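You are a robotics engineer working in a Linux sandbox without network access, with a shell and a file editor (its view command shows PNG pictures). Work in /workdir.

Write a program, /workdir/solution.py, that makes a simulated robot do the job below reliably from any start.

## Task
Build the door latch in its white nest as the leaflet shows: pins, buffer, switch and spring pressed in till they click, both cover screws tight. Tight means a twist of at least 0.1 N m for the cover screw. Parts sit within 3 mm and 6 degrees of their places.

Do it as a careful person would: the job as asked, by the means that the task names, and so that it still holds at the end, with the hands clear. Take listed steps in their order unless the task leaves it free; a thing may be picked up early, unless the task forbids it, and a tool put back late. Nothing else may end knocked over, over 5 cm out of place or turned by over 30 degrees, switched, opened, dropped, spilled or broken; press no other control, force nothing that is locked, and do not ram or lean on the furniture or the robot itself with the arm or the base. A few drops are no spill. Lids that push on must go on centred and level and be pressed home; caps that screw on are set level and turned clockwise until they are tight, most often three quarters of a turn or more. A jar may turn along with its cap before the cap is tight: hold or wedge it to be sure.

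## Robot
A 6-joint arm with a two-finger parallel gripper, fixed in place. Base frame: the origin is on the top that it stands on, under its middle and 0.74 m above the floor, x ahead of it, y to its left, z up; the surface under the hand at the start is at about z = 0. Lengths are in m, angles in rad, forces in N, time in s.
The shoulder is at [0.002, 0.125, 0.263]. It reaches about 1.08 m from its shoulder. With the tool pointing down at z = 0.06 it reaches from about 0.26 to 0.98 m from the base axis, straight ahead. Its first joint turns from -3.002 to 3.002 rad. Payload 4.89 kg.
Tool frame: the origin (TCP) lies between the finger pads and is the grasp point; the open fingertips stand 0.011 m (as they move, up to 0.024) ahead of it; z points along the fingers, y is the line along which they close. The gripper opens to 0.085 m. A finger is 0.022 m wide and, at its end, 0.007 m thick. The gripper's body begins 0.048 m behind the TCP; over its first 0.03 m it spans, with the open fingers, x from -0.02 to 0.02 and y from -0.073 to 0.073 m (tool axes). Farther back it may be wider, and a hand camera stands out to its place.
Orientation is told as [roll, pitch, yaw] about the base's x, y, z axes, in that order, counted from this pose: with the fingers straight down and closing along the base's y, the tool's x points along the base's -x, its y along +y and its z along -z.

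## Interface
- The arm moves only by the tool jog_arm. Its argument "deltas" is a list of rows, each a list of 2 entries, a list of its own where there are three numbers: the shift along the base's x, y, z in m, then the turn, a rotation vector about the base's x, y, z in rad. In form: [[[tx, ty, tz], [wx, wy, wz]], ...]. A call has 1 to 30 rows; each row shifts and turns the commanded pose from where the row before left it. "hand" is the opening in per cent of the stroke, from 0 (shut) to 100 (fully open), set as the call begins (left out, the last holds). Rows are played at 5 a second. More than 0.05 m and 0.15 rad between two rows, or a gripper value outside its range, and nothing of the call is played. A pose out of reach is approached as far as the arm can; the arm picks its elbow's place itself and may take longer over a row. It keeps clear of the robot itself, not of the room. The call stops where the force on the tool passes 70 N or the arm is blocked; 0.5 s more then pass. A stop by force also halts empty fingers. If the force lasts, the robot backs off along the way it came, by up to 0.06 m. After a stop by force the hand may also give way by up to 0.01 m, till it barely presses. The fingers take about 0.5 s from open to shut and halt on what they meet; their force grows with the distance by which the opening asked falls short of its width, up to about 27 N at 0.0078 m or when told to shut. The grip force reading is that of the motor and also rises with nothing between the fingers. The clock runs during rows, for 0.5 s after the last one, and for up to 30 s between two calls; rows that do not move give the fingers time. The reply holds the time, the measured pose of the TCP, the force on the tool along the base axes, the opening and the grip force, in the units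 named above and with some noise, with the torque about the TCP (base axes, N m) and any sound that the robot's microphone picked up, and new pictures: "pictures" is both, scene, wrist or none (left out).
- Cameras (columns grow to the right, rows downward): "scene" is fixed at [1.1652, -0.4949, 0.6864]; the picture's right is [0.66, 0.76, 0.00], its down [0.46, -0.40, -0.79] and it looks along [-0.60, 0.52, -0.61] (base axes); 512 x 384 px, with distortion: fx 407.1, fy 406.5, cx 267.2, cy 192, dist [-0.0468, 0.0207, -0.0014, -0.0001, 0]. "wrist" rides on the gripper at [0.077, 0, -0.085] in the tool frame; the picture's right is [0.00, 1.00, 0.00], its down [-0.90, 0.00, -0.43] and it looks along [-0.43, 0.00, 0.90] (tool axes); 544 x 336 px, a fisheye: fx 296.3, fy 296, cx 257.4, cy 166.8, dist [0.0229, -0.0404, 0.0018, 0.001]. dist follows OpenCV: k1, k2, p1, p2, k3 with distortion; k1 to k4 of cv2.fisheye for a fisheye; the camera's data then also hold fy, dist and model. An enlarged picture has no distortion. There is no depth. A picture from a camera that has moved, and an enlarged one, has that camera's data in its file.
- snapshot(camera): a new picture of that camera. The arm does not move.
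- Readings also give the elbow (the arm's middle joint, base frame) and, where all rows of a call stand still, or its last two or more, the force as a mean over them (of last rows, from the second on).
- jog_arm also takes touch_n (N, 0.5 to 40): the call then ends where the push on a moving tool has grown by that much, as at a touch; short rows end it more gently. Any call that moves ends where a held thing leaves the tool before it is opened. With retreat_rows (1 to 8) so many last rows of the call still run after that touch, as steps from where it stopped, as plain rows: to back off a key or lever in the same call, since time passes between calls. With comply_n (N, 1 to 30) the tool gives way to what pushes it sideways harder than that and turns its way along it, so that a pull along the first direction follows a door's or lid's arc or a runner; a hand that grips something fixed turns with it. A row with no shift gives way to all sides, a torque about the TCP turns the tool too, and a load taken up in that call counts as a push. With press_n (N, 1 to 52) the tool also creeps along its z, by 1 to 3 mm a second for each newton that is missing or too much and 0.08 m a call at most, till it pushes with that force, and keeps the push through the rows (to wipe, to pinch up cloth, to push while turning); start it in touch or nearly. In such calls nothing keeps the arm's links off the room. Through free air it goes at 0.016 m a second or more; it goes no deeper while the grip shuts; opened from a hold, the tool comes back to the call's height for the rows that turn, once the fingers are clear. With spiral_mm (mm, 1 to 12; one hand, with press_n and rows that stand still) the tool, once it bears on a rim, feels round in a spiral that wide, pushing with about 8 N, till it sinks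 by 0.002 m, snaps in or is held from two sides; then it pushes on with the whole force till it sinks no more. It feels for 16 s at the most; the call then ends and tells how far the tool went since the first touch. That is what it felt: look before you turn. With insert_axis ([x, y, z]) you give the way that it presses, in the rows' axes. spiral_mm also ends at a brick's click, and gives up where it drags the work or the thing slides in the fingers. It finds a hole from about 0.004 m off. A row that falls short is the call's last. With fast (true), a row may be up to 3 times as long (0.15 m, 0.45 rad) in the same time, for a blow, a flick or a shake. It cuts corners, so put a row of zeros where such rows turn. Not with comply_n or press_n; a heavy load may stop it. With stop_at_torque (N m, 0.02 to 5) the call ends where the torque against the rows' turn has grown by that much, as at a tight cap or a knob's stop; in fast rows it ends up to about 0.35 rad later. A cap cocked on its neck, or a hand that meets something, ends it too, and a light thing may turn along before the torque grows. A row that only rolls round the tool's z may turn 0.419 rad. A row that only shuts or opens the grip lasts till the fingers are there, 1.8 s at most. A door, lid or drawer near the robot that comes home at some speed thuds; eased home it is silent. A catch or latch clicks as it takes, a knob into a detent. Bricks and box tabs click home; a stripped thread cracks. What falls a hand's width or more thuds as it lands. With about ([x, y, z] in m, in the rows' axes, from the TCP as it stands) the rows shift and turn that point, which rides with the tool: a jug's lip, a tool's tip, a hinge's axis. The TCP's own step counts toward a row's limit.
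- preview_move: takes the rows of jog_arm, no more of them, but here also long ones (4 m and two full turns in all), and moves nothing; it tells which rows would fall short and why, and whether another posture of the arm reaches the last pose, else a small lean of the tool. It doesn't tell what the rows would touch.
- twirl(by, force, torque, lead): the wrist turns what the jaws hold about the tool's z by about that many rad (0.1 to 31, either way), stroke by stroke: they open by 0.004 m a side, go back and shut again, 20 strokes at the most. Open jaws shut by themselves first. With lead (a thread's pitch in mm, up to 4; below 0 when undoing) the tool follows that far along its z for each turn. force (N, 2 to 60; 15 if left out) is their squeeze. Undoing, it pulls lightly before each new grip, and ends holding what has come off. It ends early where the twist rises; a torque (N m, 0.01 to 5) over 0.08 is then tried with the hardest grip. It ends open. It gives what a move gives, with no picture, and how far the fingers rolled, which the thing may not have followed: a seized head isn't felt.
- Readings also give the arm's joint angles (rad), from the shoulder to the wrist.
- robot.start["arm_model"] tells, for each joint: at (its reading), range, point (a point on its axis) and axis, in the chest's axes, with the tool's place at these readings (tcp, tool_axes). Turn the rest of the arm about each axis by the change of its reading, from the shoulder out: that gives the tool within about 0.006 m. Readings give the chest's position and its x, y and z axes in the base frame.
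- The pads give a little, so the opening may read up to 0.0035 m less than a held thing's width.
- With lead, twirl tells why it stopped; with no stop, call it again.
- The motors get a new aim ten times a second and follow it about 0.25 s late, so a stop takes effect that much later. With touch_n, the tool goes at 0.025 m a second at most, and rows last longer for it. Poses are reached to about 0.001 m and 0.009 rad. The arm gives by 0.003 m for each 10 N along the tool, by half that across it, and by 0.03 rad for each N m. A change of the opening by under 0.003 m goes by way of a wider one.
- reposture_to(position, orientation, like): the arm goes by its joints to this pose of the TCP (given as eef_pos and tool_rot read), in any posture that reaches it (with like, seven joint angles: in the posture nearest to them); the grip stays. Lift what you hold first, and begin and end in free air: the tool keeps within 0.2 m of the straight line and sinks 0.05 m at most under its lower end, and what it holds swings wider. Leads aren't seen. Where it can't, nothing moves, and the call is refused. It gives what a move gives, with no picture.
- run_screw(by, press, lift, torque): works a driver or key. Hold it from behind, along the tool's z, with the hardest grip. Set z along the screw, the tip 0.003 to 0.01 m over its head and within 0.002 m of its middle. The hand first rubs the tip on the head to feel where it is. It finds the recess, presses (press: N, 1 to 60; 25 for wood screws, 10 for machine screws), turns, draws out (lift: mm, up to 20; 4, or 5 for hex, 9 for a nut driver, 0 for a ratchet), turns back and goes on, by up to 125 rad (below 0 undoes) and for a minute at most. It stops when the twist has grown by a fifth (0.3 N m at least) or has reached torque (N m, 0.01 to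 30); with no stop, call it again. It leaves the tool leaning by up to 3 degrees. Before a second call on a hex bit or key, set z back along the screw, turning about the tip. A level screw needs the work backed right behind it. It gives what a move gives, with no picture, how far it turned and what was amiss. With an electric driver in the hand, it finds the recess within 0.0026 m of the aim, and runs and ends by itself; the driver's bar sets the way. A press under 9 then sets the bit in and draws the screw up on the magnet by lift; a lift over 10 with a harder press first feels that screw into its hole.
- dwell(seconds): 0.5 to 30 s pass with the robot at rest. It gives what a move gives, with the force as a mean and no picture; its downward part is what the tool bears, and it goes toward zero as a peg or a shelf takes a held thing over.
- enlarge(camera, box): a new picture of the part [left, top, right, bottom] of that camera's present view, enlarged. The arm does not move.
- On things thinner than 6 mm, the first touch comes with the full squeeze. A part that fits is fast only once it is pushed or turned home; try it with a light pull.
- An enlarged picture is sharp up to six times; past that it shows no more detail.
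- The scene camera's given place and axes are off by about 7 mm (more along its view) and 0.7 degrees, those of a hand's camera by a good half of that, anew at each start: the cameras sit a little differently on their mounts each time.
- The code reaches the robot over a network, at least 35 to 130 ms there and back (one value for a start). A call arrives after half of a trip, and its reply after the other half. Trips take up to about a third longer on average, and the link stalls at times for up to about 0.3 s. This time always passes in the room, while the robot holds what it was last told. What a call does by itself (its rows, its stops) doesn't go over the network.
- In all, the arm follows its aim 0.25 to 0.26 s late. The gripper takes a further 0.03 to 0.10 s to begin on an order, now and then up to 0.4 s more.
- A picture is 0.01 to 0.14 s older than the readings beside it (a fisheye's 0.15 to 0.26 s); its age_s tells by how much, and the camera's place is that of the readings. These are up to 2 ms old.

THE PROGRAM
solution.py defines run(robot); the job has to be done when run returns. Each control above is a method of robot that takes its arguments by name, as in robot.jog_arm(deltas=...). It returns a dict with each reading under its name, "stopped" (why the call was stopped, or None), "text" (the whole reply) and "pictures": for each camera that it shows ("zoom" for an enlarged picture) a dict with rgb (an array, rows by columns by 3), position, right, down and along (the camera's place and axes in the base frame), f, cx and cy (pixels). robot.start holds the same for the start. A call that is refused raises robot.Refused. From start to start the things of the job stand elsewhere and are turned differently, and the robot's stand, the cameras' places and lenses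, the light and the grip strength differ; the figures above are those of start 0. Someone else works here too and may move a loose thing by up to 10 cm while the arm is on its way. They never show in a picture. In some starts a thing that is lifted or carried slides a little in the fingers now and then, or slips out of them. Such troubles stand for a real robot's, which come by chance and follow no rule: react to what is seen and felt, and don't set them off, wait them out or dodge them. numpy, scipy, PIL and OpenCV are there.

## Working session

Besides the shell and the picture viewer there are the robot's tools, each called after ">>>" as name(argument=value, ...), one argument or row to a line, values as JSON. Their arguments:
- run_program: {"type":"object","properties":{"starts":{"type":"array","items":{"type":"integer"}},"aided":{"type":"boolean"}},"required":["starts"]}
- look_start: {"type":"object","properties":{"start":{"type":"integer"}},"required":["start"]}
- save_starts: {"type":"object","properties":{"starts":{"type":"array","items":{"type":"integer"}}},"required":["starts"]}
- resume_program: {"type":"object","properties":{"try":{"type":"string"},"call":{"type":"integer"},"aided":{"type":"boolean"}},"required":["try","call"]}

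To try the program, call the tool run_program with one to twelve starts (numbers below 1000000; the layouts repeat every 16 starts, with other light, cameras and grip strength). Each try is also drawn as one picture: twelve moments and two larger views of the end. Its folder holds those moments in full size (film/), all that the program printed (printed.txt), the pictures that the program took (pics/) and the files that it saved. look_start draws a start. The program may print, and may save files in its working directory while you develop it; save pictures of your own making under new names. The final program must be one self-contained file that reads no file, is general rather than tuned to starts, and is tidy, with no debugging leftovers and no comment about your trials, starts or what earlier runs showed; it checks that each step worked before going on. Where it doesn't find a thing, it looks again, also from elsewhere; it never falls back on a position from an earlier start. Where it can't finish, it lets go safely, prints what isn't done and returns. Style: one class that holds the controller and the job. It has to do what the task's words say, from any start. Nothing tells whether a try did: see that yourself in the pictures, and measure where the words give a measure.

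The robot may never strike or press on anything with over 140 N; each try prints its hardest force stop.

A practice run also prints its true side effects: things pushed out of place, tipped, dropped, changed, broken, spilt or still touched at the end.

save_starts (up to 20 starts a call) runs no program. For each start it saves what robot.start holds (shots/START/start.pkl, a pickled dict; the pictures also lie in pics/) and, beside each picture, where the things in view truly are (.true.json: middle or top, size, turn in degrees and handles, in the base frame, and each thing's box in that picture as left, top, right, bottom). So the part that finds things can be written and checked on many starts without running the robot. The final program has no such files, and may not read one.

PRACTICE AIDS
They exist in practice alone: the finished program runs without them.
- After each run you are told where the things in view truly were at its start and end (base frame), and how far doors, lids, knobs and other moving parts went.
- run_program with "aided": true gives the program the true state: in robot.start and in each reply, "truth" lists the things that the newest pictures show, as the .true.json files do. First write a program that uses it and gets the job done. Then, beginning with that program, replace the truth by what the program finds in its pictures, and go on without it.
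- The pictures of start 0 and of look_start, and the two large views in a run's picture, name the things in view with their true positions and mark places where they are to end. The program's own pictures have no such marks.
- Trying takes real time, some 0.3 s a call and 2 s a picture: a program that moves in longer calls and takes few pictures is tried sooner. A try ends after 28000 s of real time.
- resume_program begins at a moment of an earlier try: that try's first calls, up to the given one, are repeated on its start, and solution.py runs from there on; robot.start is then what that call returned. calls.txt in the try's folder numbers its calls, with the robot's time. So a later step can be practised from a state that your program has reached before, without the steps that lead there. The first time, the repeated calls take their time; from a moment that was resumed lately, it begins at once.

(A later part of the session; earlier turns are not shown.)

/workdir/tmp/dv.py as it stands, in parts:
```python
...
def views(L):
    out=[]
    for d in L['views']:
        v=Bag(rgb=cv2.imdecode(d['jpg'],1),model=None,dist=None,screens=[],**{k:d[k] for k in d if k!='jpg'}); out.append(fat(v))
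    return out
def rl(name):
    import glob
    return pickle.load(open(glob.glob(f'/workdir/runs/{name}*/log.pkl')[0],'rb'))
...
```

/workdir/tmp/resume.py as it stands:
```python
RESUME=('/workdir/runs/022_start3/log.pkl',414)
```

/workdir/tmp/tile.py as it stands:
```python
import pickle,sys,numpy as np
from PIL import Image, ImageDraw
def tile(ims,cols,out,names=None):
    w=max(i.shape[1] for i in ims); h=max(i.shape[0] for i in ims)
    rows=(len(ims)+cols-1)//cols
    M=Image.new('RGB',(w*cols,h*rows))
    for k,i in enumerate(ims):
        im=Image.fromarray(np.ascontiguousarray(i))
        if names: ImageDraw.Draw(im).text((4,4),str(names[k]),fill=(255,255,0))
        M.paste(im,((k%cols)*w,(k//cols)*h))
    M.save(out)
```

```bash
cd /workdir; sed 's/array//g' runs/026_start3/trace.txt | cut -c1-400; cd tmp; python3 - <<'E'
from dv import *
V=views(rl('026_start3'))
im=[cv2.resize(v.rgb,(400,400)) for v in (V*2)[:8]]
cv2.imwrite('o.png',cv2.cvtColor(np.vstack([np.hstack(im[:4]),np.hstack(im[4:])]),cv2.COLOR_RGB2BGR))
E
```

```text
[419 756s] ('447.00 298.33 61.49 /0.3 0.2 14.9;', [0.3, -0.1, -2.4], [-0.01, 0.01, 0.02], 42.1, 25.6, 5)
[420 758s]     jog_arm {'touch_n': 3} | stopped in row 7: the force on the tool changed by as much as was asked; the commanded pose now lies on the row's line, as far along as the tool got F [-0.3, 0.6, -1.8] w 0.0421
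[420 758s] ('447.66 297.94 53.29 /0.1 0.1 15.2;', [-0.3, 0.6, -1.8], [0.09, 0.01, -0.01], 42.1, 26.2, 7)
[422 761s] 0 ('448.18 298.16 53.19 /0.0 0.2 -3.2;', [-0.9, -0.9, 10.0], [-0.11, 0.17, -0.02], 42.1, 26.1, 13)
[423 761s] [(' screw', [0.448, 0.298, 0.048], 1.0, 0, None, None), ('driver', [0.449, 0.298, 0.206], -3.0, 0, None, None), (' shaft', [0.448, 0.298, 0.102], None, None, [0.448, 0.298, 0.053], 0.0)]
[424 763s] 1 ('448.10 297.75 53.09 /0.0 0.1 -21.4;', [0.8, -0.2, 9.5], [0.02, 0.12, 0.0], 42.1, 26.6, 18)
[425 763s] [(' screw', [0.448, 0.298, 0.048], -18.0, 0, None, None), ('driver', [0.449, 0.297, 0.206], -21.0, 0, None, None), (' shaft', [0.448, 0.298, 0.102], None, None, [0.448, 0.298, 0.053], 0.0)]
[426 765s] 2 ('447.93 297.59 53.09 /-0.0 0.3 -39.5;', [-1.2, -0.2, 8.5], [0.05, 0.18, 0.0], 42.1, 25.8, 23)
[427 765s] [(' screw', [0.448, 0.298, 0.048], -36.0, 0, None, None), ('driver', [0.449, 0.297, 0.206], -40.0, 0, None, None), (' shaft', [0.448, 0.298, 0.102], None, None, [0.448, 0.298, 0.053], 0.0)]
[428 766s] 3 ('447.93 297.60 52.99 /-0.2 0.2 -57.9;', [-0.9, -0.6, 9.5], [-0.09, 0.2, 0.0], 42.1, 26.1, 27)
[429 766s] [(' screw', [0.448, 0.298, 0.048], -54.0, 0, None, None), ('driver', [0.449, 0.297, 0.206], -58.0, 0, None, None), (' shaft', [0.448, 0.298, 0.102], None, None, [0.448, 0.298, 0.053], 0.0)]
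[430 768s] 4 ('448.19 297.33 52.99 /0.0 0.0 -76.4;', [-0.3, -0.8, 8.8], [0.01, 0.12, -0.04], 42.1, 26.0, 32)
[431 768s] [(' screw', [0.448, 0.298, 0.048], -72.0, 0, None, None), ('driver', [0.448, 0.297, 0.206], -76.0, 0, None, None), (' shaft', [0.448, 0.297, 0.102], None, None, [0.448, 0.298, 0.053], 0.0)]
[432 770s] 5 ('447.69 297.37 52.89 /-0.2 0.2 -94.5;', [-0.3, -0.3, 8.8], [0.03, 0.17, -0.01], 42.1, 26.5, 37)
[433 770s] [(' screw', [0.448, 0.298, 0.048], -90.0, 0, None, None), ('driver', [0.448, 0.297, 0.206], -94.0, 0, None, None), (' shaft', [0.448, 0.298, 0.102], None, None, [0.448, 0.298, 0.053], 0.0)]
[435 772s] [(' screw', [0.448, 0.298, 0.048], -90.0, 0, None, None), ('driver', [0.449, 0.297, 0.215], -94.0, 0, None, None), (' shaft', [0.448, 0.297, 0.112], None, None, [0.448, 0.297, 0.062], 0.0)]
```

```bash
cd /workdir; ls runs/026_start3/film runs/022_start3/film; cd tmp; python3 - <<'E'
from dv import *
import glob
for r in ('021','022','024','025','026'):
    L=rl(r+'_start3')
    print(r,[(v['n'],[(t['centre'],t['tilt']) for t in v['truth'] or [] if 'cover screw' in t['name'] and t['centre'][0]>0.5]) for v in L['views']])
rows=[]
for r in ('022','026'):
    fs=sorted(glob.glob(f'/workdir/runs/{r}_start3/film/*'))
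    im=cv2.imread([f for f in fs if f.endswith('png')][0]); print(im.shape)
E
```

```text
runs/022_start3/film:
00_641s.png
01_641s.png
02_676s.png
03_676s.png
04_676s.png
05_676s.png
06_715s.png
07_715s.png
08_715s.png
09_715s.png
10_749s.png
11_749s.png

runs/026_start3/film:
00_749s.png
01_749s.png
02_749s.png
03_749s.png
04_749s.png
05_749s.png
06_772s.png
07_772s.png
08_772s.png
09_772s.png
10_772s.png
11_772s.png
021 [(366, [([0.581, 0.354, 0.008], 0)]), (368, [([0.581, 0.354, 0.008], 0)]), (370, [([0.581, 0.354, 0.008], 0)]), (376, [([0.552, 0.298, 0.067], 1)]), (385, [([0.552, 0.298, 0.048], 0)]), (387, []), (389, []), (391, []), (393, []), (395, [])]
022 [(398, []), (409, []), (414, [])]
024 [(421, []), (427, []), (433, [])]
025 [(422, []), (424, []), (426, []), (428, []), (430, []), (432, []), (434, []), (436, [])]
026 [(423, []), (425, []), (427, []), (429, []), (431, []), (433, []), (435, [])]
(400, 640, 3)
(400, 640, 3)
```

View /workdir/runs/026_start3/film.png

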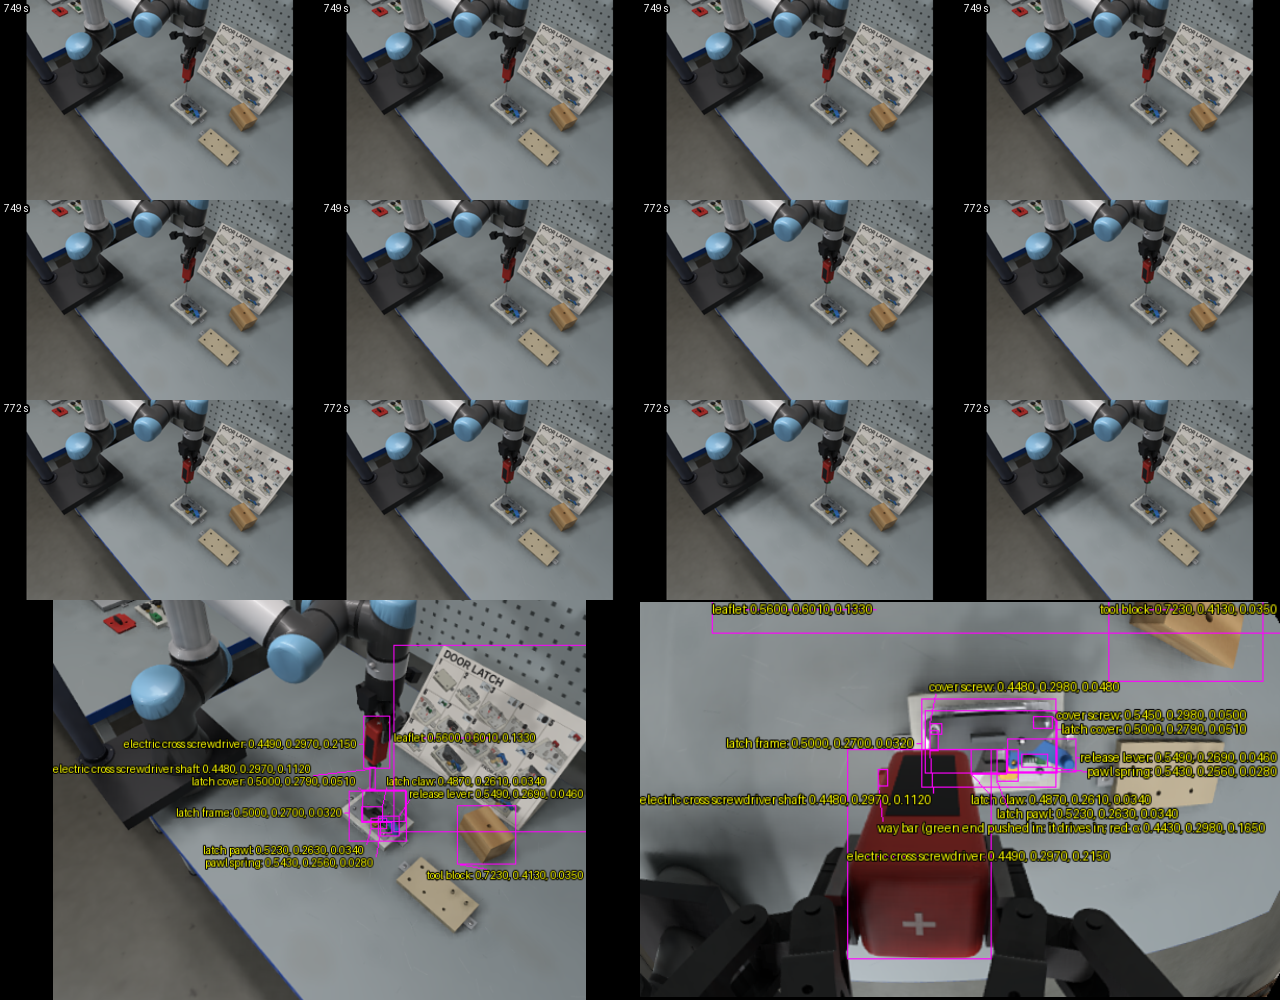

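```bash
cd /workdir && ls && wc -l src/*.py && cat mk.sh build.py && cat src/geom.py
```

```text
__pycache__
build.py
mk.sh
pics
runs
shots
solution.py
src
start0
tmp
  691 src/ctrl.py
   59 src/dev.py
  255 src/geom.py
  169 src/parts.py
  294 src/vision.py
    9 src/x_a.py
   23 src/x_b.py
   40 src/x_c.py
   16 src/x_d.py
   25 src/x_e.py
   17 src/x_f.py
   34 src/x_survey.py
 1632 total
#!/bin/bash
# mk.sh experiment [run mark]
echo "RESUME=('/workdir/runs/$2/log.pkl',${3:-0})" > tmp/resume.py
python3 build.py src/geom.py src/vision.py src/parts.py src/ctrl.py src/dev.py tmp/resume.py src/$1.py && python3 -m pyflakes solution.py 2>/dev/null | head; python3 -m py_compile solution.py
import sys,re
out=[]
for f in sys.argv[1:]:
    s=open(f).read()
    s=re.sub(r'^from (geom|vision|parts|ctrl|dev) import \*\n','',s,flags=re.M)
    out.append(s.strip('\n'))
open('solution.py','w').write('\n\n\n'.join(out)+'\n')
import itertools
from types import SimpleNamespace as Bag

import cv2
import numpy as np
from scipy.ndimage import binary_erosion
from scipy.spatial import ConvexHull
from scipy.spatial.transform import Rotation

# ---------------------------------------------------------------------------
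# Poses.  Lengths are in mm throughout; a pose is a 4 x 4 matrix.
# ---------------------------------------------------------------------------

UP = np.array([0.0, 0.0, 1.0])


def pose(shift=(0, 0, 0), turn=(0, 0, 0)):
    """The pose with this shift and this rotation vector."""
    m = np.eye(4)
    m[:3, :3] = cv2.Rodrigues(np.array(turn, float))[0]
    m[:3, 3] = shift
    return m


def flat(x, y, z=0.0, yaw=0.0):
    return pose((x, y, z), (0, 0, yaw))


def inv(m):
    out = np.eye(4)
    out[:3, :3] = m[:3, :3].T
    out[:3, 3] = -m[:3, :3].T @ m[:3, 3]
    return out


def apply(m, points):
    return np.asarray(points, float) @ m[:3, :3].T + m[:3, 3]


def rotvec(m):
    return Rotation.from_matrix(m[:3, :3]).as_rotvec()


def unit(v):
    v = np.asarray(v, float)
    return v / np.maximum(np.linalg.norm(v, axis=-1, keepdims=True), 1e-9)


def wrap(angle):
    return (angle + np.pi) % (2 * np.pi) - np.pi


def heading(v):
    return np.arctan2(v[1], v[0])


def angle_between(a, b):
    return np.arccos(np.clip(unit(a) @ unit(b), -1, 1))


def shifted(m, shift):
    """The pose m, moved along the base's axes."""
    return pose(shift) @ m


def turned(m, turn, about):
    """The pose m, turned by a rotation vector (base axes) about a point."""
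    return pose(about) @ pose(turn=turn) @ pose(-np.asarray(about, float)) @ m


# ---------------------------------------------------------------------------
# Shapes: solids made of prisms and turned pieces, with the edges they show.
# ---------------------------------------------------------------------------

FACETS = 32


def ring(x, y, radius, first=0.0, last=360.0, count=FACETS):
    angles = np.radians(np.linspace(first, last, count, endpoint=last - first != 360))
    return [(x + radius * np.cos(a), y + radius * np.sin(a)) for a in angles]


def prism(outline, low, high, holes=(), seen=True):
    """An upright prism with round holes (x, y, radius); unseen ones only hide others."""
    points = np.array(outline, float)
    if cv2.contourArea(points.astype(np.float32), True) < 0:
        points = points[::-1]
    return Bag(outline=points, low=low, high=high, holes=holes, profile=None, seen=seen)


def block(x0, x1, y0, y1, low, high, holes=(), seen=True):
    return prism([(x0, y0), (x1, y0), (x1, y1), (x0, y1)], low, high, holes, seen)


def lathe(x, y, profile, bore=0.0):
    """A turned piece; its profile is a list of (radius, z) from the bottom up."""
    profile = np.array(profile, float)
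    return Bag(outline=np.array(ring(x, y, profile[:, 0].max())), low=profile[0, 1], high=profile[-1, 1],
               holes=[(x, y, bore)] if bore else [], profile=profile, centre=(x, y), seen=True)


def piece_edges(piece):
    """The edges of one piece as (from, to, normal of one face, normal of the other)."""
    edges = []

    def band(lower, upper, below, above):
        """The faces between two loops; below and above are the next faces' normals."""
        sides = unit(np.cross(np.roll(lower, -1, 0) - lower, upper - lower))
        for i, side in enumerate(sides):
            j = (i + 1) % len(lower)
            edges.append((lower[i], upper[i], sides[i - 1], side))
            edges.append((lower[i], lower[j], np.broadcast_to(below, sides.shape)[i], side))
            if above is not None:
                edges.append((upper[i], upper[j], above, side))
        return sides

    def loop(outline, z):
        return np.column_stack([outline, np.full(len(outline), z)])

    if piece.profile is None:
        band(loop(piece.outline, piece.low), loop(piece.outline, piece.high), -UP, UP)
    else:
        loops = [loop(ring(*piece.centre, radius), z) for radius, z in piece.profile]
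        below = -UP
        for k in range(len(loops) - 1):
            below = band(loops[k], loops[k + 1], below, UP if k == len(loops) - 2 else None)
    for x, y, radius in piece.holes:
        outline = ring(x, y, radius)[::-1]
        band(loop(outline, piece.low), loop(outline, piece.high), -UP, UP)
    return edges


def height_maps(pieces, cell):
    """The lowest and highest z of the solid over each cell of a grid."""
    corners = np.vstack([p.outline for p in pieces])
    origin = corners.min(0) - 2
    nx, ny = np.ceil((corners.max(0) + 2 + cell - origin) / cell).astype(int)
    xs, ys = np.meshgrid(origin[0] + cell * np.arange(nx), origin[1] + cell * np.arange(ny))
    low, high = np.full((ny, nx), 1e3, np.float32), np.full((ny, nx), -1e3, np.float32)
    for piece in pieces:
        layers = []
        if piece.profile is None:
            mask = np.zeros((ny, nx), np.uint8)
            cv2.fillPoly(mask, [np.round((piece.outline - origin) / cell * 16).astype(np.int32)], 1, shift=4)
            layers.append((cv2.erode(mask, np.ones((3, 3), np.uint8)) > 0, piece.low, piece.high))
        else:
            radii = np.hypot(xs - piece.centre[0], ys - piece.centre[1])
            for a, b in zip(piece.profile, piece.profile[1:]):
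                layers += [(radii < r - cell, z, z) for r, z in np.linspace(a, b, 6)]
        for mask, bottom, top in layers:
            for x, y, radius in piece.holes:
                mask = mask & (np.hypot(xs - x, ys - y) > radius + cell)
            low[mask] = np.minimum(low[mask], bottom)
            high[mask] = np.maximum(high[mask], top)
    return origin, low, high


def solid(*pieces, spacing=1.0, firm=None):
    """Joins pieces and samples their edges about every `spacing` mm; only the `firm` first ones stop a finger."""
    cell = max(0.25, spacing / 6)
    origin, low, high = height_maps(pieces, cell)
    shape = Bag(origin=origin, cell=cell, spacing=spacing, low=low, high=high, pieces=pieces)
    rows, corners = [], []
    for piece in pieces:
        owed = 0.5
        for a, b, n1, n2 in piece_edges(piece):
            corners.append(a)
            share = np.linalg.norm(b - a) / spacing
            count = int(owed + share)
            owed += share - count
            if piece.seen:
                rows += [np.r_[a + (b - a) * (k + 0.5) / count, unit(b - a), n1, n2] for k in range(count)]
    rows = np.array(rows)
    shape.points, shape.tangents, shape.n1, shape.n2 = (rows[:, k:k + 3] for k in (0, 3, 6, 9))
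    shape.sharp = np.sum(shape.n1 * shape.n2, 1) < 0.85
    corners = np.array(corners)
    shape.hull = corners[ConvexHull(corners).vertices]
    shape.middle = (corners.min(0) + corners.max(0)) / 2
    shape.radius = np.linalg.norm(shape.hull - shape.middle, axis=1).max()
    step = max(1.0, 1.6 * spacing)
    lattice = np.stack(np.meshgrid(*[np.arange(a - step / 2, b + step, step)
                                     for a, b in zip(corners.min(0), corners.max(0))], indexing="ij"), -1)
    filled = inside(shape, lattice)
    shape.centre = lattice[filled].mean(0)
    cloud = np.vstack([shape.points, lattice[filled & ~binary_erosion(filled)]])
    shape.cloud = cloud[np.unique(np.floor(cloud / step), axis=0, return_index=True)[1]]
    if firm:
        shape.cloud = solid(*pieces[:firm], spacing=spacing).cloud
    shape.round = all(p.profile is not None and p.centre == (0, 0) for p in pieces)
    if shape.round:
        shape.centre[:2] = 0
    return shape


def cells_of(shape, points):
    cells = np.round((points[..., :2] - shape.origin) / shape.cell).astype(int)
    return np.clip(cells[..., 1], 0, shape.low.shape[0] - 1), np.clip(cells[..., 0], 0, shape.low.shape[1] - 1)


def top_of(shape, points):
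    return shape.high[cells_of(shape, points)]


def inside(shape, points):
    cells = cells_of(shape, points)
    return (points[..., 2] > shape.low[cells] + 0.1) & (points[..., 2] < shape.high[cells] - 0.1)


RAY_STEPS = np.r_[0.4:3:0.4, 3:16:0.8, 16:70:1.5]


def hidden(shape, points, eye):
    """Which points the shape hides from the eye (all in the shape's frame)."""
    rays = unit(eye - points)
    return inside(shape, points[:, None] + rays[:, None] * RAY_STEPS[:, None]).any(1)


def visible_edges(shape, where, eye, others=()):
    """The edge samples that an eye sees of a shape: points, tangents (shape's frame), on the outline."""
    local_eye = apply(inv(where), eye)
    rays = local_eye - shape.points
    front1, front2 = np.sum(shape.n1 * rays, 1) > 0, np.sum(shape.n2 * rays, 1) > 0
    outline = front1 != front2
    chosen = np.flatnonzero(outline | (front1 & front2 & shape.sharp))
    chosen = chosen[~hidden(shape, shape.points[chosen], local_eye)]
    for other, other_where in others:
        back = inv(other_where)
        chosen = chosen[~hidden(other, apply(back @ where, shape.points[chosen]), apply(back, eye))]
    return shape.points[chosen], shape.tangents[chosen], outline[chosen]


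def resting_poses(shape):
    """The poses in which a shape can lie on the plane z = 0, the most upright first."""
    planes = ConvexHull(shape.hull).equations
    feet = shape.centre - (planes[:, :3] @ shape.centre + planes[:, 3])[:, None] * planes[:, :3]
    downs = []
    for down in sorted(planes[(feet @ planes[:, :3].T + planes[:, 3]).max(1) < 0.01, :3], key=lambda n: n[2]):
        down = np.array([-np.hypot(*down[:2]), 0, down[2]]) if shape.round else down
        if all(angle_between(down, other) > 0.12 for other in downs):
            downs.append(down)
    poses = [pose(turn=unit(np.cross(down, -UP) + (0, -1e-6, 0)) * angle_between(down, -UP)) for down in downs]
    return [shifted(p, (0, 0, -apply(p, shape.hull)[:, 2].min())) for p in poses]


def box_gap(points, low, high):
    """The distance from a box to the nearest of the points."""
    outside = np.maximum(np.maximum(low - points[:, :3], points[:, :3] - high), 0)
    return np.min(np.sqrt(np.einsum("ij,ij->i", outside, outside)) - points[:, 3], initial=99.0)


def line_gap(points, a, b):
    """The distance from the line between a and b to the nearest of the points."""
    rays = points[:, :3] - a
    rays -= np.clip(rays @ (b - a) / max((b - a) @ (b - a), 1e-9), 0, 1)[:, None] * (b - a)
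    return np.min(np.linalg.norm(rays, axis=1) - points[:, 3], initial=999.0)
```

```bash
cd /workdir && cat src/ctrl.py
```

```text
from parts import *

STILL = [[0, 0, 0], [0, 0, 0]]
ON_TABLE = (3, 3, 0.05, 1e-4, 1e-4, 0.1)
MARGINS = {"leaflet": 9, "driver": 8, "stand": 5, "tray": 1.5, "nest": 0.8}


class Unfinished(Exception):
    """A step that could not be done."""


class LatchBuilder:
    """Drives the arm and builds the latch."""

    def __init__(self, robot):
        self.robot = robot
        self.shapes = kit_shapes()
        self.rests = {kind: resting_poses(self.shapes[kind]) for kind in GRIPS}
        self.clicked = False
        self.note(robot.start)
        self.measure_arm(robot.start)
        self.hand_picture = make_view(robot.start["pictures"]["wrist"])
        self.given_mount = inv(self.tool) @ self.hand_picture.cam
        self.mount = self.given_mount.copy()
        self.opening = STROKE
        self.grey = None
        self.fixed = {"stand": self.thing("stand", np.eye(4))}
        self.loose, self.built, self.held = [], [], None

    def thing(self, kind, where, agreement=1.0):
        return Bag(kind=kind, shape=self.shapes[kind], where=where, agreement=agreement, sure=False)

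    # ----- readings and kinematics -----

    def note(self, reply):
        """Takes the readings of a reply over."""
        self.reply = reply
        self.tool = pose(np.array(reply["eef_pos"]) * 1000)
        self.tool[:3, :3] = Rotation.from_euler("xyz", reply["tool_rot"]).as_matrix() @ FINGERS_DOWN[:3, :3]
        self.force = np.array(reply["ft_force"], float)
        self.width = reply["width"] * 1000
        self.clicked |= any(sound in reply.get("heard", "") for sound in ("snap", "click"))
        return reply

    def measure_arm(self, start):
        """The lengths of the arm's links, from its model."""
        model = start["arm_model"]
        points = np.array(model["point"]) * 1000 + np.array(start["chest position"]) * 1000
        tcp = (np.array(model["tcp"]) + start["chest position"]) * 1000
        side, out, down = np.array(model["axis"][1]), -np.array(model["axis"][5]), np.array(model["axis"][6])

        def across(v):
            return np.linalg.norm(v - (v @ side) * side)

        self.arm = Bag(foot=points[0], offset=(points[6] - points[0]) @ side, upper=across(points[3] - points[1]),
                       fore=across(points[4] - points[3]), wrist=(points[6] - points[4]) @ out,
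                       hand=(tcp - points[4]) @ down)

    def posture(self, tool):
        """The arm, elbow up, with its tool at this pose; None where it does not reach."""
        arm = self.arm
        wrist = tool[:3, 3] - arm.hand * tool[:3, 2]
        radius = np.linalg.norm((wrist - arm.foot)[:2])
        if radius < arm.offset + 20:
            return None
        swing = heading(wrist - arm.foot) - np.arcsin(arm.offset / radius)
        out, side = np.array([np.cos(swing), np.sin(swing), 0]), np.array([-np.sin(swing), np.cos(swing), 0])
        link = unit(np.cross(tool[:3, 2], side))
        knuckle = wrist - arm.wrist * link
        r, h = (knuckle - arm.foot) @ out, knuckle[2] - arm.foot[2]
        span = np.hypot(r, h)
        if not (r > 0 and 165 < span < arm.upper + arm.fore - 8):
            return None
        rise = np.arctan2(h, r) + np.arccos((arm.upper ** 2 + span ** 2 - arm.fore ** 2) / (2 * arm.upper * span))
        elbow = arm.foot + arm.upper * (np.cos(rise) * out + np.sin(rise) * UP)
        if np.linalg.norm(elbow[:2] - POLE) < 130:
            return None
        roll = np.arctan2(np.cross(-link, tool[:3, 0]) @ tool[:3, 2], -link @ tool[:3, 0])
        shift = arm.offset * side
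        links = ((wrist, knuckle), (knuckle, knuckle - shift), (knuckle - shift, elbow), (elbow + shift, arm.foot + shift))
        return Bag(roll=roll, span=span, links=links, skew=abs(tool[:3, 2] @ side))

    # ----- keeping clear -----

    def obstacles(self, without=None, near=None):
        """Points (x, y, z, margin) on all known things: all of them, and those of the tall things."""
        clouds = []
        for thing in [*self.fixed.values(), *self.built, *self.loose]:
            if thing is not without:
                cloud = apply(thing.where, thing.shape.cloud)
                clouds.append(np.column_stack([cloud, np.full(len(cloud), MARGINS.get(thing.kind, 0.0))]))
        points = np.vstack(clouds)
        away = np.zeros(len(points)) if near is None else np.linalg.norm(points[:, :2] - near[:2], axis=1)
        rough = points[(points[:, 2] > 60) | (np.arange(len(points)) % 7 == 0)]
        return Bag(fine=points[away < 60] if near is not None else rough, rough=rough[rough[:, 2] > 8],
                   tall=points[(points[:, 2] > 60) & (points[:, 3] > MARGINS["stand"])])

    def clearance(self, tool, boxes, obstacles, least=-99.0):
        """How far the hand and arm stay from the table and the obstacles; it stops looking below `least`."""
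        arm = self.posture(tool)
        if arm is None or abs(arm.roll) > 2.95 or arm.skew > 0.9:
            return -99.0
        up = tool[2, :3]
        gap = min(tool[2, 3] + np.minimum(up * low, up * high)[[0, 2]].sum() - abs(up[1]) * high[1] + 1 - 2 * margin
                  for low, high, margin in boxes)
        for points, group in ((obstacles.fine, boxes[:2]), (obstacles.rough, boxes[2:])):
            if gap < least:
                return gap
            local = points.copy()
            local[:, :3] = (points[:, :3] - tool[:3, 3]) @ tool[:3, :3]
            local[:, 1] = np.abs(local[:, 1])
            local = local[(local[:, 1] < 100) & (np.abs(local[:, 0]) < 130)]
            gap = min([gap] + [box_gap(local, low, high) - margin for low, high, margin in group])
        if gap < least:
            return gap
        return min([gap] + [min(line_gap(obstacles.tall, a, b), a[2], b[2]) - 58 for a, b in arm.links])

    def hazard(self, tool, boxes, obstacles):
        """What speaks against a pose of the tool; infinite where it is out of reach or touches something."""
        gap = self.clearance(tool, boxes, obstacles, 0.4)
        if gap < 0.4:
            return np.inf
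        arm = self.posture(tool)
        return (4 * np.exp(-gap / 1.2) + 3 * angle_between(tool[:3, 2], -UP) + 0.1 * abs(arm.roll)
                + 2 * max(abs(arm.roll) - 2.5, 0) + max(arm.span - 785, 185 - arm.span, 0) / 20)

    # ----- moving -----

    def jog(self, goals, settle=0, **options):
        """Plays a list of tool poses, each within one row's limits of the one before; False if it was stopped."""
        rows, last = [], self.tool
        for goal in goals:
            rows.append([((goal[:3, 3] - last[:3, 3]) / 1000).tolist(), rotvec(goal @ inv(last)).tolist()])
            last = goal
        rows += [STILL] * settle
        for first in range(0, len(rows), 30):
            self.note(self.robot.jog_arm(deltas=rows[first:first + 30], hand=self.opening / STROKE * 100, **options))
            if self.reply["stopped"] or "out of reach" in self.reply["text"]:
                return False
        return True

    @staticmethod
    def line(start, goal, step=48.0):
        """Poses along the straight way from start to goal."""
        shift, turn = goal[:3, 3] - start[:3, 3], rotvec(goal @ inv(start))
        count = int(np.ceil(max(np.linalg.norm(shift) / step, np.linalg.norm(turn) / 0.145, 1)))
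        return [shifted(turned(start, turn * k / count, start[:3, 3]), shift * k / count) for k in range(1, count + 1)]

    def arc(self, start, goal):
        """Poses from start to goal that swing round the robot's foot and keep the wrist within its range."""
        foot = self.arm.foot * (1, 1, 0)
        ends = []
        for tool in (start, goal):
            state = self.posture(tool)
            roll = state.roll if state else self.reply["joint angles"][-1]
            azimuth = heading(tool[:3, 3] - foot)
            local = flat(0, 0, 0, -azimuth) @ shifted(tool, -foot) @ flat(0, 0, 0, -roll)
            ends.append((azimuth, roll, local))
        (a0, r0, l0), (a1, r1, l1) = ends
        shift, turn = l1[:3, 3] - l0[:3, 3], rotvec(l1 @ inv(l0))
        for count in itertools.count(max(1, int(abs(r1 - r0 - a1 + a0) / 0.2))):
            goals = [shifted(flat(0, 0, 0, a0 + (a1 - a0) * s) @ shifted(turned(l0, turn * s, l0[:3, 3]), shift * s)
                             @ flat(0, 0, 0, r0 + (r1 - r0) * s), foot) for s in np.linspace(0, 1, count + 1)]
            if all(len(self.line(a, b)) == 1 for a, b in zip(goals, goals[1:])):
                return goals[1:]

    def raised(self, tool, height):
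        """The pose lifted to at least this height, and drawn into the arm's reach."""
        tool = shifted(tool, (0, 0, max(height - tool[2, 3], 0)))
        outward = (tool[:3, 3] - self.arm.foot) * (1, 1, 0)
        step = unit(outward) * (10 if np.linalg.norm(outward) < 450 else -10)
        for _ in range(25):
            if self.posture(tool):
                break
            tool = shifted(tool, step)
        return tool

    def boxes(self):
        """The boxes round the hand as it is, and round what it holds."""
        if not self.held:
            return hand_boxes(min(self.opening, self.width), max(self.opening, self.width))
        corners = apply(self.held.where, self.held.shape.hull)
        corners[:, 1] = np.abs(corners[:, 1])
        return hand_boxes(self.width, self.width) + [(corners.min(0) * (1, 0, 1), corners.max(0), 0)]

    def route(self, goal):
        """The lowest way to a pose that keeps clear of everything; None if there is none."""
        obstacles, boxes = self.obstacles(), self.boxes()
        wanted = min(14, *(self.clearance(end, boxes, obstacles) - 1 for end in (self.tool, goal)))
        for height in (0, 100, 150, 220, 290, 360):
            first, last = self.raised(self.tool, height), self.raised(goal, height)
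            path = self.line(self.tool, first) + [first] + self.arc(first, last) + [last] + self.line(last, goal)
            if all(self.clearance(between, boxes, obstacles, wanted) >= wanted
                   for a, b in zip([self.tool] + path, path) for between in self.line(a, b, 20)):
                return path
        return None

    def travel(self, goal):
        """Goes to a pose through free air; False if it does not get there."""
        path = self.route(goal)
        return bool(path) and self.jog(path, settle=2)

    def move(self, goal, tolerance=0.7, step=25.0):
        """Goes straight to a pose and corrects what is left over."""
        for _ in range(4):
            if not self.jog(self.line(self.tool, goal, step), settle=2):
                return False
            if np.linalg.norm(goal[:3, 3] - self.tool[:3, 3]) < tolerance:
                break
        return True

    def set_opening(self, opening):
        self.opening = float(np.clip(opening, 0, STROKE))
        self.jog([], settle=3)

    # ----- looking -----

    def look(self, points, margin=8.0):
        """An enlarged picture of the hand camera that holds these points."""
        self.hand_picture.cam = self.tool @ self.mount
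        uv = project(self.hand_picture, np.array(points))
        pad = margin * pixels_per_mm(self.hand_picture, np.mean(points, 0))
        h, w = self.hand_picture.rgb.shape[:2]
        half = np.clip(np.ptp(uv, axis=0).max() / 2 + pad, 40, h / 2 - 1)
        centre = np.clip((uv.min(0) + uv.max(0)) / 2, half, (w - 1 - half, h - 1 - half))
        box = np.round(np.r_[centre - half, centre + half]).astype(int).tolist()
        view = make_view(self.robot.enlarge(camera="wrist", box=box)["pictures"]["zoom"])
        view.tool = view.cam @ inv(self.given_mount)
        view.tool[:3, 3] = self.tool[:3, 3]
        view.cam = view.tool @ self.mount
        view.tone = None if self.grey is None else tones(view, self.grey)
        opening = self.held.width if self.held else self.width
        view.screens = [(self.shapes["finger"], view.tool @ flat(0, 0, 0, side) @ flat(0, opening / 2, tip_reach(opening))
                         @ LEAFLET_UP) for side in (0, np.pi)]
        return view

    def aim(self, target, distance, azimuth, tilt, rise=0.1, aside=0.0):
        """The tool's pose from which the camera sees a point `tilt` off the vertical, `rise` above its middle."""
        along = self.mount[:3, 2]
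        squint = np.arctan2(-along[0], along[2]) - rise
        tool = flat(0, 0, 0, azimuth) @ pose(turn=(0, squint - tilt, 0)) @ FINGERS_DOWN
        ray = np.array([np.cos(azimuth) * np.sin(tilt), np.sin(azimuth) * np.sin(tilt), -np.cos(tilt)])
        return shifted(tool, np.asarray(target) - distance * ray - apply(tool, self.mount[:3, 3]) + aside * tool[:3, 1])

    def go_to_see(self, target, distance, tilts=(0.35, 0.1, 0.6, 0.85), azimuth=None, avoid=(), **aiming):
        """Brings the camera to where it has a free view of a point, from another side than the views to avoid."""
        obstacles, boxes = self.obstacles(), self.boxes()
        outward = heading(target - self.arm.foot)
        options = []
        for rank, tilt in enumerate(tilts):
            for side in outward + np.radians(np.arange(-180, 180, 20)):
                tool = self.aim(target, distance, side, tilt, **aiming)
                eye = apply(tool, self.mount[:3, 3])
                if self.clearance(tool, boxes, obstacles, 15) < 15:
                    continue
                arm = self.posture(tool)
                cost = rank + max(arm.span - 770, 260 - arm.span, 0) / 30 + 0.3 * abs(arm.roll)
                cost += 0 if azimuth is None else 2 * abs(wrap(side - azimuth))
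                cost += 5 * sum(max(0.55 - angle_between(eye - target, view.cam[:3, 3] - target), 0) * 4 for view in avoid)
                cost += 10 * (line_gap(obstacles.rough, eye, target + 45 * unit(eye - target)) < 10)
                options.append((cost, tool))
        return any(self.travel(tool) for _, tool in sorted(options, key=lambda option: option[0])[:6])

    # ----- finding the fixed things -----

    def maps(self, views, hue):
        return [(view, likeness(tones(view, table_colour([view]) if view.tool is None else self.grey), hue))
                for view in views]

    def find_nest(self):
        """Finds the nest in the scene camera's picture, and then from above."""
        scene = make_view(self.robot.start["pictures"]["scene"])
        for _ in range(3):
            rough = locate(self.maps([scene], None), patch(70, 47, NEST_TOP), rim(98, 75, NEST_TOP), self.arm.foot,
                           1100, 8, np.radians(np.arange(0, 180, 7.5)))[1][:3, 3]
            self.jog(self.line(self.tool, self.raised(self.tool, 340)))
            if self.go_to_see(rough, 440, (0.05, 0.25, 0.45), rise=0.2):
                view = self.look([rough], 130)
                found = [fit(self.shapes["nest"], where, [view], (3, 3, 8, 1e-4, 1e-4, 0.1), (4, 3, 2, 1.5, 1))
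                         for _, where in match(self.shapes["nest"], spun(np.eye(4), 120), [view], rough, 70, 1.5)[:6]]
                best = max(found, key=lambda item: item.agreement)
                if best.agreement > 0.5:
< truncated lines 283-410 >
... in which a round part can stand in a hole of the tray."""
        if "tray" not in self.fixed or kind not in SHANKS:
            return []
        radius, length = SHANKS[kind]
        holes = [(x, y, TRAY_TOP) for x, y, bore in TRAY_HOLES if bore > radius]
        holes += [(*p, BUSH_TOP) for p in BUSHES if kind == "screw"]
        return [self.fixed["tray"].where @ flat(x, y, top - length) for x, y, top in holes]

    def covering(self, views, point, margin):
        """The views that show a point, and all within `margin` mm of it."""
        return [view for view in views
                if in_picture(view, project(view, point), margin * pixels_per_mm(view, point))
                and sample(view.open, project(view, point)[None, None])[0, 0] > 0.5]

    def update(self, views, large):
        """Brings the list of loose parts up to date with these pictures; `large` are the large kinds to look for."""
        for view in views:
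            view.tone = tones(view, self.grey)
            self.mask(view, [thing for thing in self.fixed.values() if thing.kind not in ("nest", "tray")])
            view.open = view.free
        spots, kept = [], []
        for thing in self.loose:
            middle = apply(thing.where, thing.shape.middle)
            seeing = self.covering(views, middle, 0.6 * thing.shape.radius)
            if not seeing:
                kept.append(thing)
            elif thing.kind in SMALL:
                spots.append((0.059, middle))
            else:
                kept += [t for t in [self.best_fit(thing.kind, [thing.where], seeing)] if t.agreement > 0.5]
        self.loose = kept
        for kind in large:
            if not any(thing.kind == kind for thing in self.loose):
                self.spot_large(kind, views)
        for view in views:
            self.mask(view, [*self.fixed.values(), *self.built, *self.loose])
            spots += [(strength, on_plane(view, pixel, 12)) for strength, pixel in busy_spots(view)]
        spots += [(0.05, where[:3, 3]) for where in self.sockets("screw")]
        self.spot_small(sorted(spots, key=lambda spot: -spot[0]), views)

    def spot_large(self, kind, views):
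        """Looks for a large part all over the pictures."""
        shape, found = self.shapes[kind], []
        for view in views:
            self.mask(view, [*self.fixed.values(), *self.built, *self.loose])
            centre = on_plane(view, np.array(view.rgb.shape[1::-1]) / 2, 0)
            span = 0.6 * len(view.rgb) / pixels_per_mm(view, centre)
            found += match(shape, spun(np.eye(4), int(shape.radius * 1.4)), [view], centre, span, 1.8, FACES[kind])[:1]
        fits = [self.best_fit(kind, [where], seeing) for _, where in sorted(found, key=lambda item: -item[0])[:4]
                for seeing in [self.covering(views, apply(where, shape.middle), 0)] if seeing]
        self.loose += sorted((thing for thing in fits if thing.agreement > 0.45), key=lambda thing: -thing.agreement)[:1]

    def spot_small(self, spots, views):
        """Tries the small kinds of part at each of these (strength, place); a strong spot is kept in any case."""
        tried = []
        for strength, centre in spots:
            seeing = self.covering(views, centre, 5)
            if not seeing or len(tried) > 30 or any(np.linalg.norm((centre - other)[:2]) < 5 for other in tried):
                continue
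            if any(line_gap(np.c_[apply(thing.where, thing.shape.cloud), np.zeros(len(thing.shape.cloud))],
                            centre * (1, 1, 0), centre + 30 * UP) < 4 for thing in self.loose):
                continue
            tried.append(centre)
            kinds = [kind for kind in SMALL if self.colour_share(kind, seeing, flat(*centre[:2])) > 0.3]
            found = [thing for thing in (self.recognise(kind, seeing, centre) for kind in kinds)
                     if thing.agreement > (0.3 if strength > 0.06 else 0.6)]
            if found:
                thing = max(found, key=lambda item: item.evidence + 30 * (item.kind in HUES))
                if all(self.apart(thing, other) for other in self.loose + self.built):
                    self.loose.append(thing)

    @staticmethod
    def apart(thing, other):
        """Whether two things take up different room."""
        points = (thing.shape.cloud + thing.shape.centre) / 2
        return inside(other.shape, apply(inv(other.where) @ thing.where, points)).mean() < 0.1

    def survey(self):
        """Finds the nest, the furniture and the parts."""
        scene, top = self.find_nest()
        views = [top] + self.overview([(x * side, 125 * side - 15) for side in (1, -1) for x in (-330, -110, 110, 330)])
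        self.grey = table_colour(views)
        self.find_furniture(views + [scene])
        self.calibrate([top])
        for view in views:
            self.remount(view)
        self.find_furniture(views + [scene])
        self.update(views, FACES)

    def search(self, kind, near, effort):
        """Looks for a part that is not where it was: first round that place, then over ever more of the table."""
        if effort == 0 and near is not None:
            x, y = apply(inv(self.fixed["nest"].where), near)[:2]
            spots = [(x, y)]
        else:
            xs, ys = ((-330, -110, 110, 330), (110, -140)) if effort < 2 else ((-440, -220, 0, 220, 440), (190, -30, -250))
            spots = [(x * (-1) ** row, y) for row, y in enumerate(ys) for x in xs]
        self.update(self.overview(spots), [kind] if kind in FACES else [])

    def find(self, kind, near=None):
        """A loose part of this kind, seen from close by."""
        effort = 0
        for _ in range(14):
            options = [thing for thing in self.loose if thing.kind == kind
                       or {kind, thing.kind} == {"pin", "screw"} and not thing.sure]
            if not options:
                if effort == 3:
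                    break
                self.search(kind, near, effort)
                effort += 1
                continue
            guess = max(options, key=lambda thing: thing.agreement + thing.sure + 0.3 * (thing.kind == kind))
            centre, radius, views = apply(guess.where, guess.shape.middle), guess.shape.radius, []
            for _ in range(2 if kind in SMALL else 1):
                if self.go_to_see(centre, 175 + radius, avoid=views):
                    views.append(self.look([centre], radius + 20))
            self.loose = [thing for thing in self.loose if views or thing is not guess]
            self.update(views, [kind] if kind in FACES else [])
            here = [thing for thing in self.loose if np.linalg.norm(apply(thing.where, thing.shape.middle) - centre) < 15]
            for thing in here:
                if thing.kind == kind and thing.sure:
                    return thing
            self.loose = [thing for thing in self.loose if thing.sure or not any(thing is other for other in here)]
            near = centre if guess.kind == kind and guess.agreement > 0.55 else near
        raise Unfinished(f"no {kind} was found")

    # ----- handling parts -----

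    def plan(self, part, targets):
        """The best hold with which the part can be picked up and set down at one of the target poses."""
        spins = spun(np.eye(4), 24 if part.shape.round else 1)
        own = np.column_stack([part.shape.cloud, np.zeros(len(part.shape.cloud))])
        best = Bag(cost=np.inf)
        rooms = {}

        def hazard(tool, boxes):
            key = tuple((apply(tool, (0, 0, 15))[:2] / 25).round())
            if key not in rooms:
                rooms[key] = self.obstacles(part, np.array(key) * 25)
            return self.hazard(tool, boxes, rooms[key])

        for hold in holds(part.kind):
            if hold.cost > best.cost - 1:
                break
            local = np.column_stack([apply(inv(hold.tool), own[:, :3]), own[:, 3]])
            local[:, 1] = np.abs(local[:, 1])
            if any(box_gap(local, low, high) < 0.6 for low, high, _ in hand_boxes(hold.width + 2, hold.width + 6)):
                continue
            picks = [(hazard(tool, hand_boxes(hold.width, hold.width + spare)) + (spare < 9) * 0.6, spare, tool)
                     for tool in (part.where @ spin @ hold.tool for spin in spins) if tool[2, 2] < -0.3
                     for spare in (9, 5)]
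            cost, spare, pick = min(picks, key=lambda item: item[0], default=(np.inf, 0, None))
            if hold.cost + cost < best.cost:
                boxes = hand_boxes(hold.width, hold.width + 4.5)
                more, target = min(((hazard(target @ hold.tool, boxes), target) for target in targets),
                                   key=lambda item: item[0])
                if hold.cost + cost + more < best.cost:
                    best = Bag(cost=hold.cost + cost + more, hold=hold, pick=pick, opening=hold.width + spare, target=target)
        return best if best.cost < np.inf else None

    def pick(self, part, plan):
        """Takes a last look at the part, grips it and lifts it; True if it is in the hand."""
        self.opening = plan.opening
        if not self.travel(self.raised(shifted(plan.pick, 42 * UP), 0)):
            return False
        seen = self.best_fit(part.kind, [part.where], [self.look(apply(part.where, part.shape.hull))], (1, 1, *ON_TABLE[2:]))
        if seen.agreement < 0.45:
            return False
        grasp = seen.where @ inv(part.where) @ plan.pick
        if part.shape.round and abs(part.where[2, 2]) > 0.99:
            grasp[:3, :3] = plan.pick[:3, :3]
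            grasp[:3, 3] = plan.pick[:3, 3] + seen.where[:3, 3] - part.where[:3, 3]
        if not (self.move(shifted(grasp, 28 * UP)) and self.jog(self.line(self.tool, grasp, 5), 2, touch_n=4)
                and (np.linalg.norm((grasp - self.tool)[:3, 3]) < 0.7 or self.move(grasp))):
            self.rise()
            return False
        self.set_opening(0)
        if abs(self.width - plan.hold.width) > 2.5:
            self.set_opening(plan.opening)
            self.rise()
            return False
        self.loose = [thing for thing in self.loose if thing is not part]
        miss = (inv(self.tool) @ grasp)[:3, 3] * (1, 0, 1)
        self.held = Bag(kind=part.kind, shape=part.shape, where=shifted(inv(plan.hold.tool), miss),
                        width=plan.hold.width, reading=self.width)
        self.rise(36)
        return self.still_held()

    def rise(self, height=40):
        self.jog(self.line(self.tool, self.raised(shifted(self.tool, height * UP), 0), 12), settle=2)

    def still_held(self):
        if self.held and self.width < self.held.reading - 1.5:
            self.held = None
        return self.held is not None

    def look_at_hold(self):
        """Finds how the part sits in the fingers; gives how well it agrees with the picture."""
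        held = self.held
        view = self.look(apply(self.tool @ held.where, held.shape.hull), 6)
        found = fit(held.shape, view.tool @ held.where, [view], (1, 0.2, 0.15, 0.015, 0.04, 0.015),
                    (1.5, 1, 0.7, 0.5, 0.5), view.tool)
        held.where = inv(view.tool) @ found.where
        return found.agreement

    def release(self):
        """Lets go and draws the hand up."""
        self.set_opening(self.held.width + 4.5)
        self.held = None
        self.rise()

    def carrying(self, target, height):
        """The tool's pose that holds the part this high over its target."""
        return shifted(target, height * UP) @ inv(self.held.where)

    def height_over(self, target):
        return (self.tool @ self.held.where)[2, 3] - target[2, 3]

    def lower(self, target, entry, press):
        """Carries the held part over its target and feels it down into place; True if its guide has taken it."""
        if not (self.travel(self.carrying(target, entry + 14)) and self.still_held()):
            return False
        self.look_at_hold()
        self.move(self.carrying(target, entry + 6), 0.5)
        self.jog(self.line(self.tool, self.carrying(target, -1.5), 2.5), 2, touch_n=5)
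        if self.still_held() and not self.clicked and (press > 8 or self.height_over(target) > 1.5):
            self.jog([], 3, press_n=press, spiral_mm=3, insert_axis=[0, 0, -1])
        return self.still_held() and (self.clicked or self.height_over(target) < max(entry - 5, 0.6 * entry))

    def press_home(self, part, step):
        """Presses on a part with the fingertips; gives how far it stands above its place."""
        self.opening = step.straddle
        boxes = hand_boxes(step.straddle, step.straddle)
        top = apply(part.where, step.top) + tip_reach(step.straddle) * UP
        obstacles = self.obstacles(part, top)
        tool = min((shifted(spin, top) for spin in spun(FINGERS_DOWN, 24)),
                   key=lambda tool: self.hazard(shifted(tool, 1.5 * UP), boxes, obstacles))
        if not self.travel(shifted(tool, 32 * UP)):
            return np.inf
        self.move(shifted(tool, 16 * UP))
        self.jog(self.line(self.tool, shifted(tool, -3 * UP), 2.5), 2, touch_n=4)
        self.jog([], 6, press_n=15 if step.clicks else 6)
        excess = self.tool[2, 3] - tool[2, 3]
        self.rise()
        return excess

    def inspect(self, part):
        """Looks at a part that has been set in, and notes its true turn; True if it sits in its place."""
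        others = [(thing.shape, thing.where) for thing in self.built if thing is not part]
        view = self.look(apply(part.where, part.shape.hull), 8)
        found = fit(part.shape, part.where, [view], (1, 1, 0.05, 1e-3, 1e-3, 0.1), others=others)
        off = inv(part.where) @ found.where
        turn = 0 if part.shape.round else heading(off[:3, 0])
        part.where = part.where @ flat(0, 0, 0, turn)
        return found.agreement > 0.45 and np.linalg.norm(off[:3, 3]) < 1.5 and abs(turn) < np.radians(3.5)

    def install(self, step):
        """Does one step of the leaflet."""
        seat = self.fixed["nest"].where @ flat(0, 0, NEST_TOP) @ step.seat
        if step.kind == "lever":
            seat[:3, :3] = self.built[-1].where[:3, :3]
        near = None
        for _ in range(4):
            part = self.find(step.kind, near)
            near = apply(part.where, part.shape.middle)
            plan = self.plan(part, [shifted(seat, step.short * UP) @ spin for spin in spun(np.eye(4), 24 if part.shape.round else 1)])
            if self.pick(part, plan):
                break
        else:
            raise Unfinished("pick")
        self.clicked = False
        if not self.lower(shifted(plan.target, -step.short * UP), step.entry, 12 if step.clicks else 7):
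            raise Unfinished("lower")
        if step.kind == "screw":
            return plan
        home = self.clicked if step.clicks else self.height_over(seat) < 1.2
        self.release()
        part = self.thing(step.kind, seat)
        self.built.append(part)
        if not home or True:
            self.press_home(part, step)
        self.inspect(part)
```

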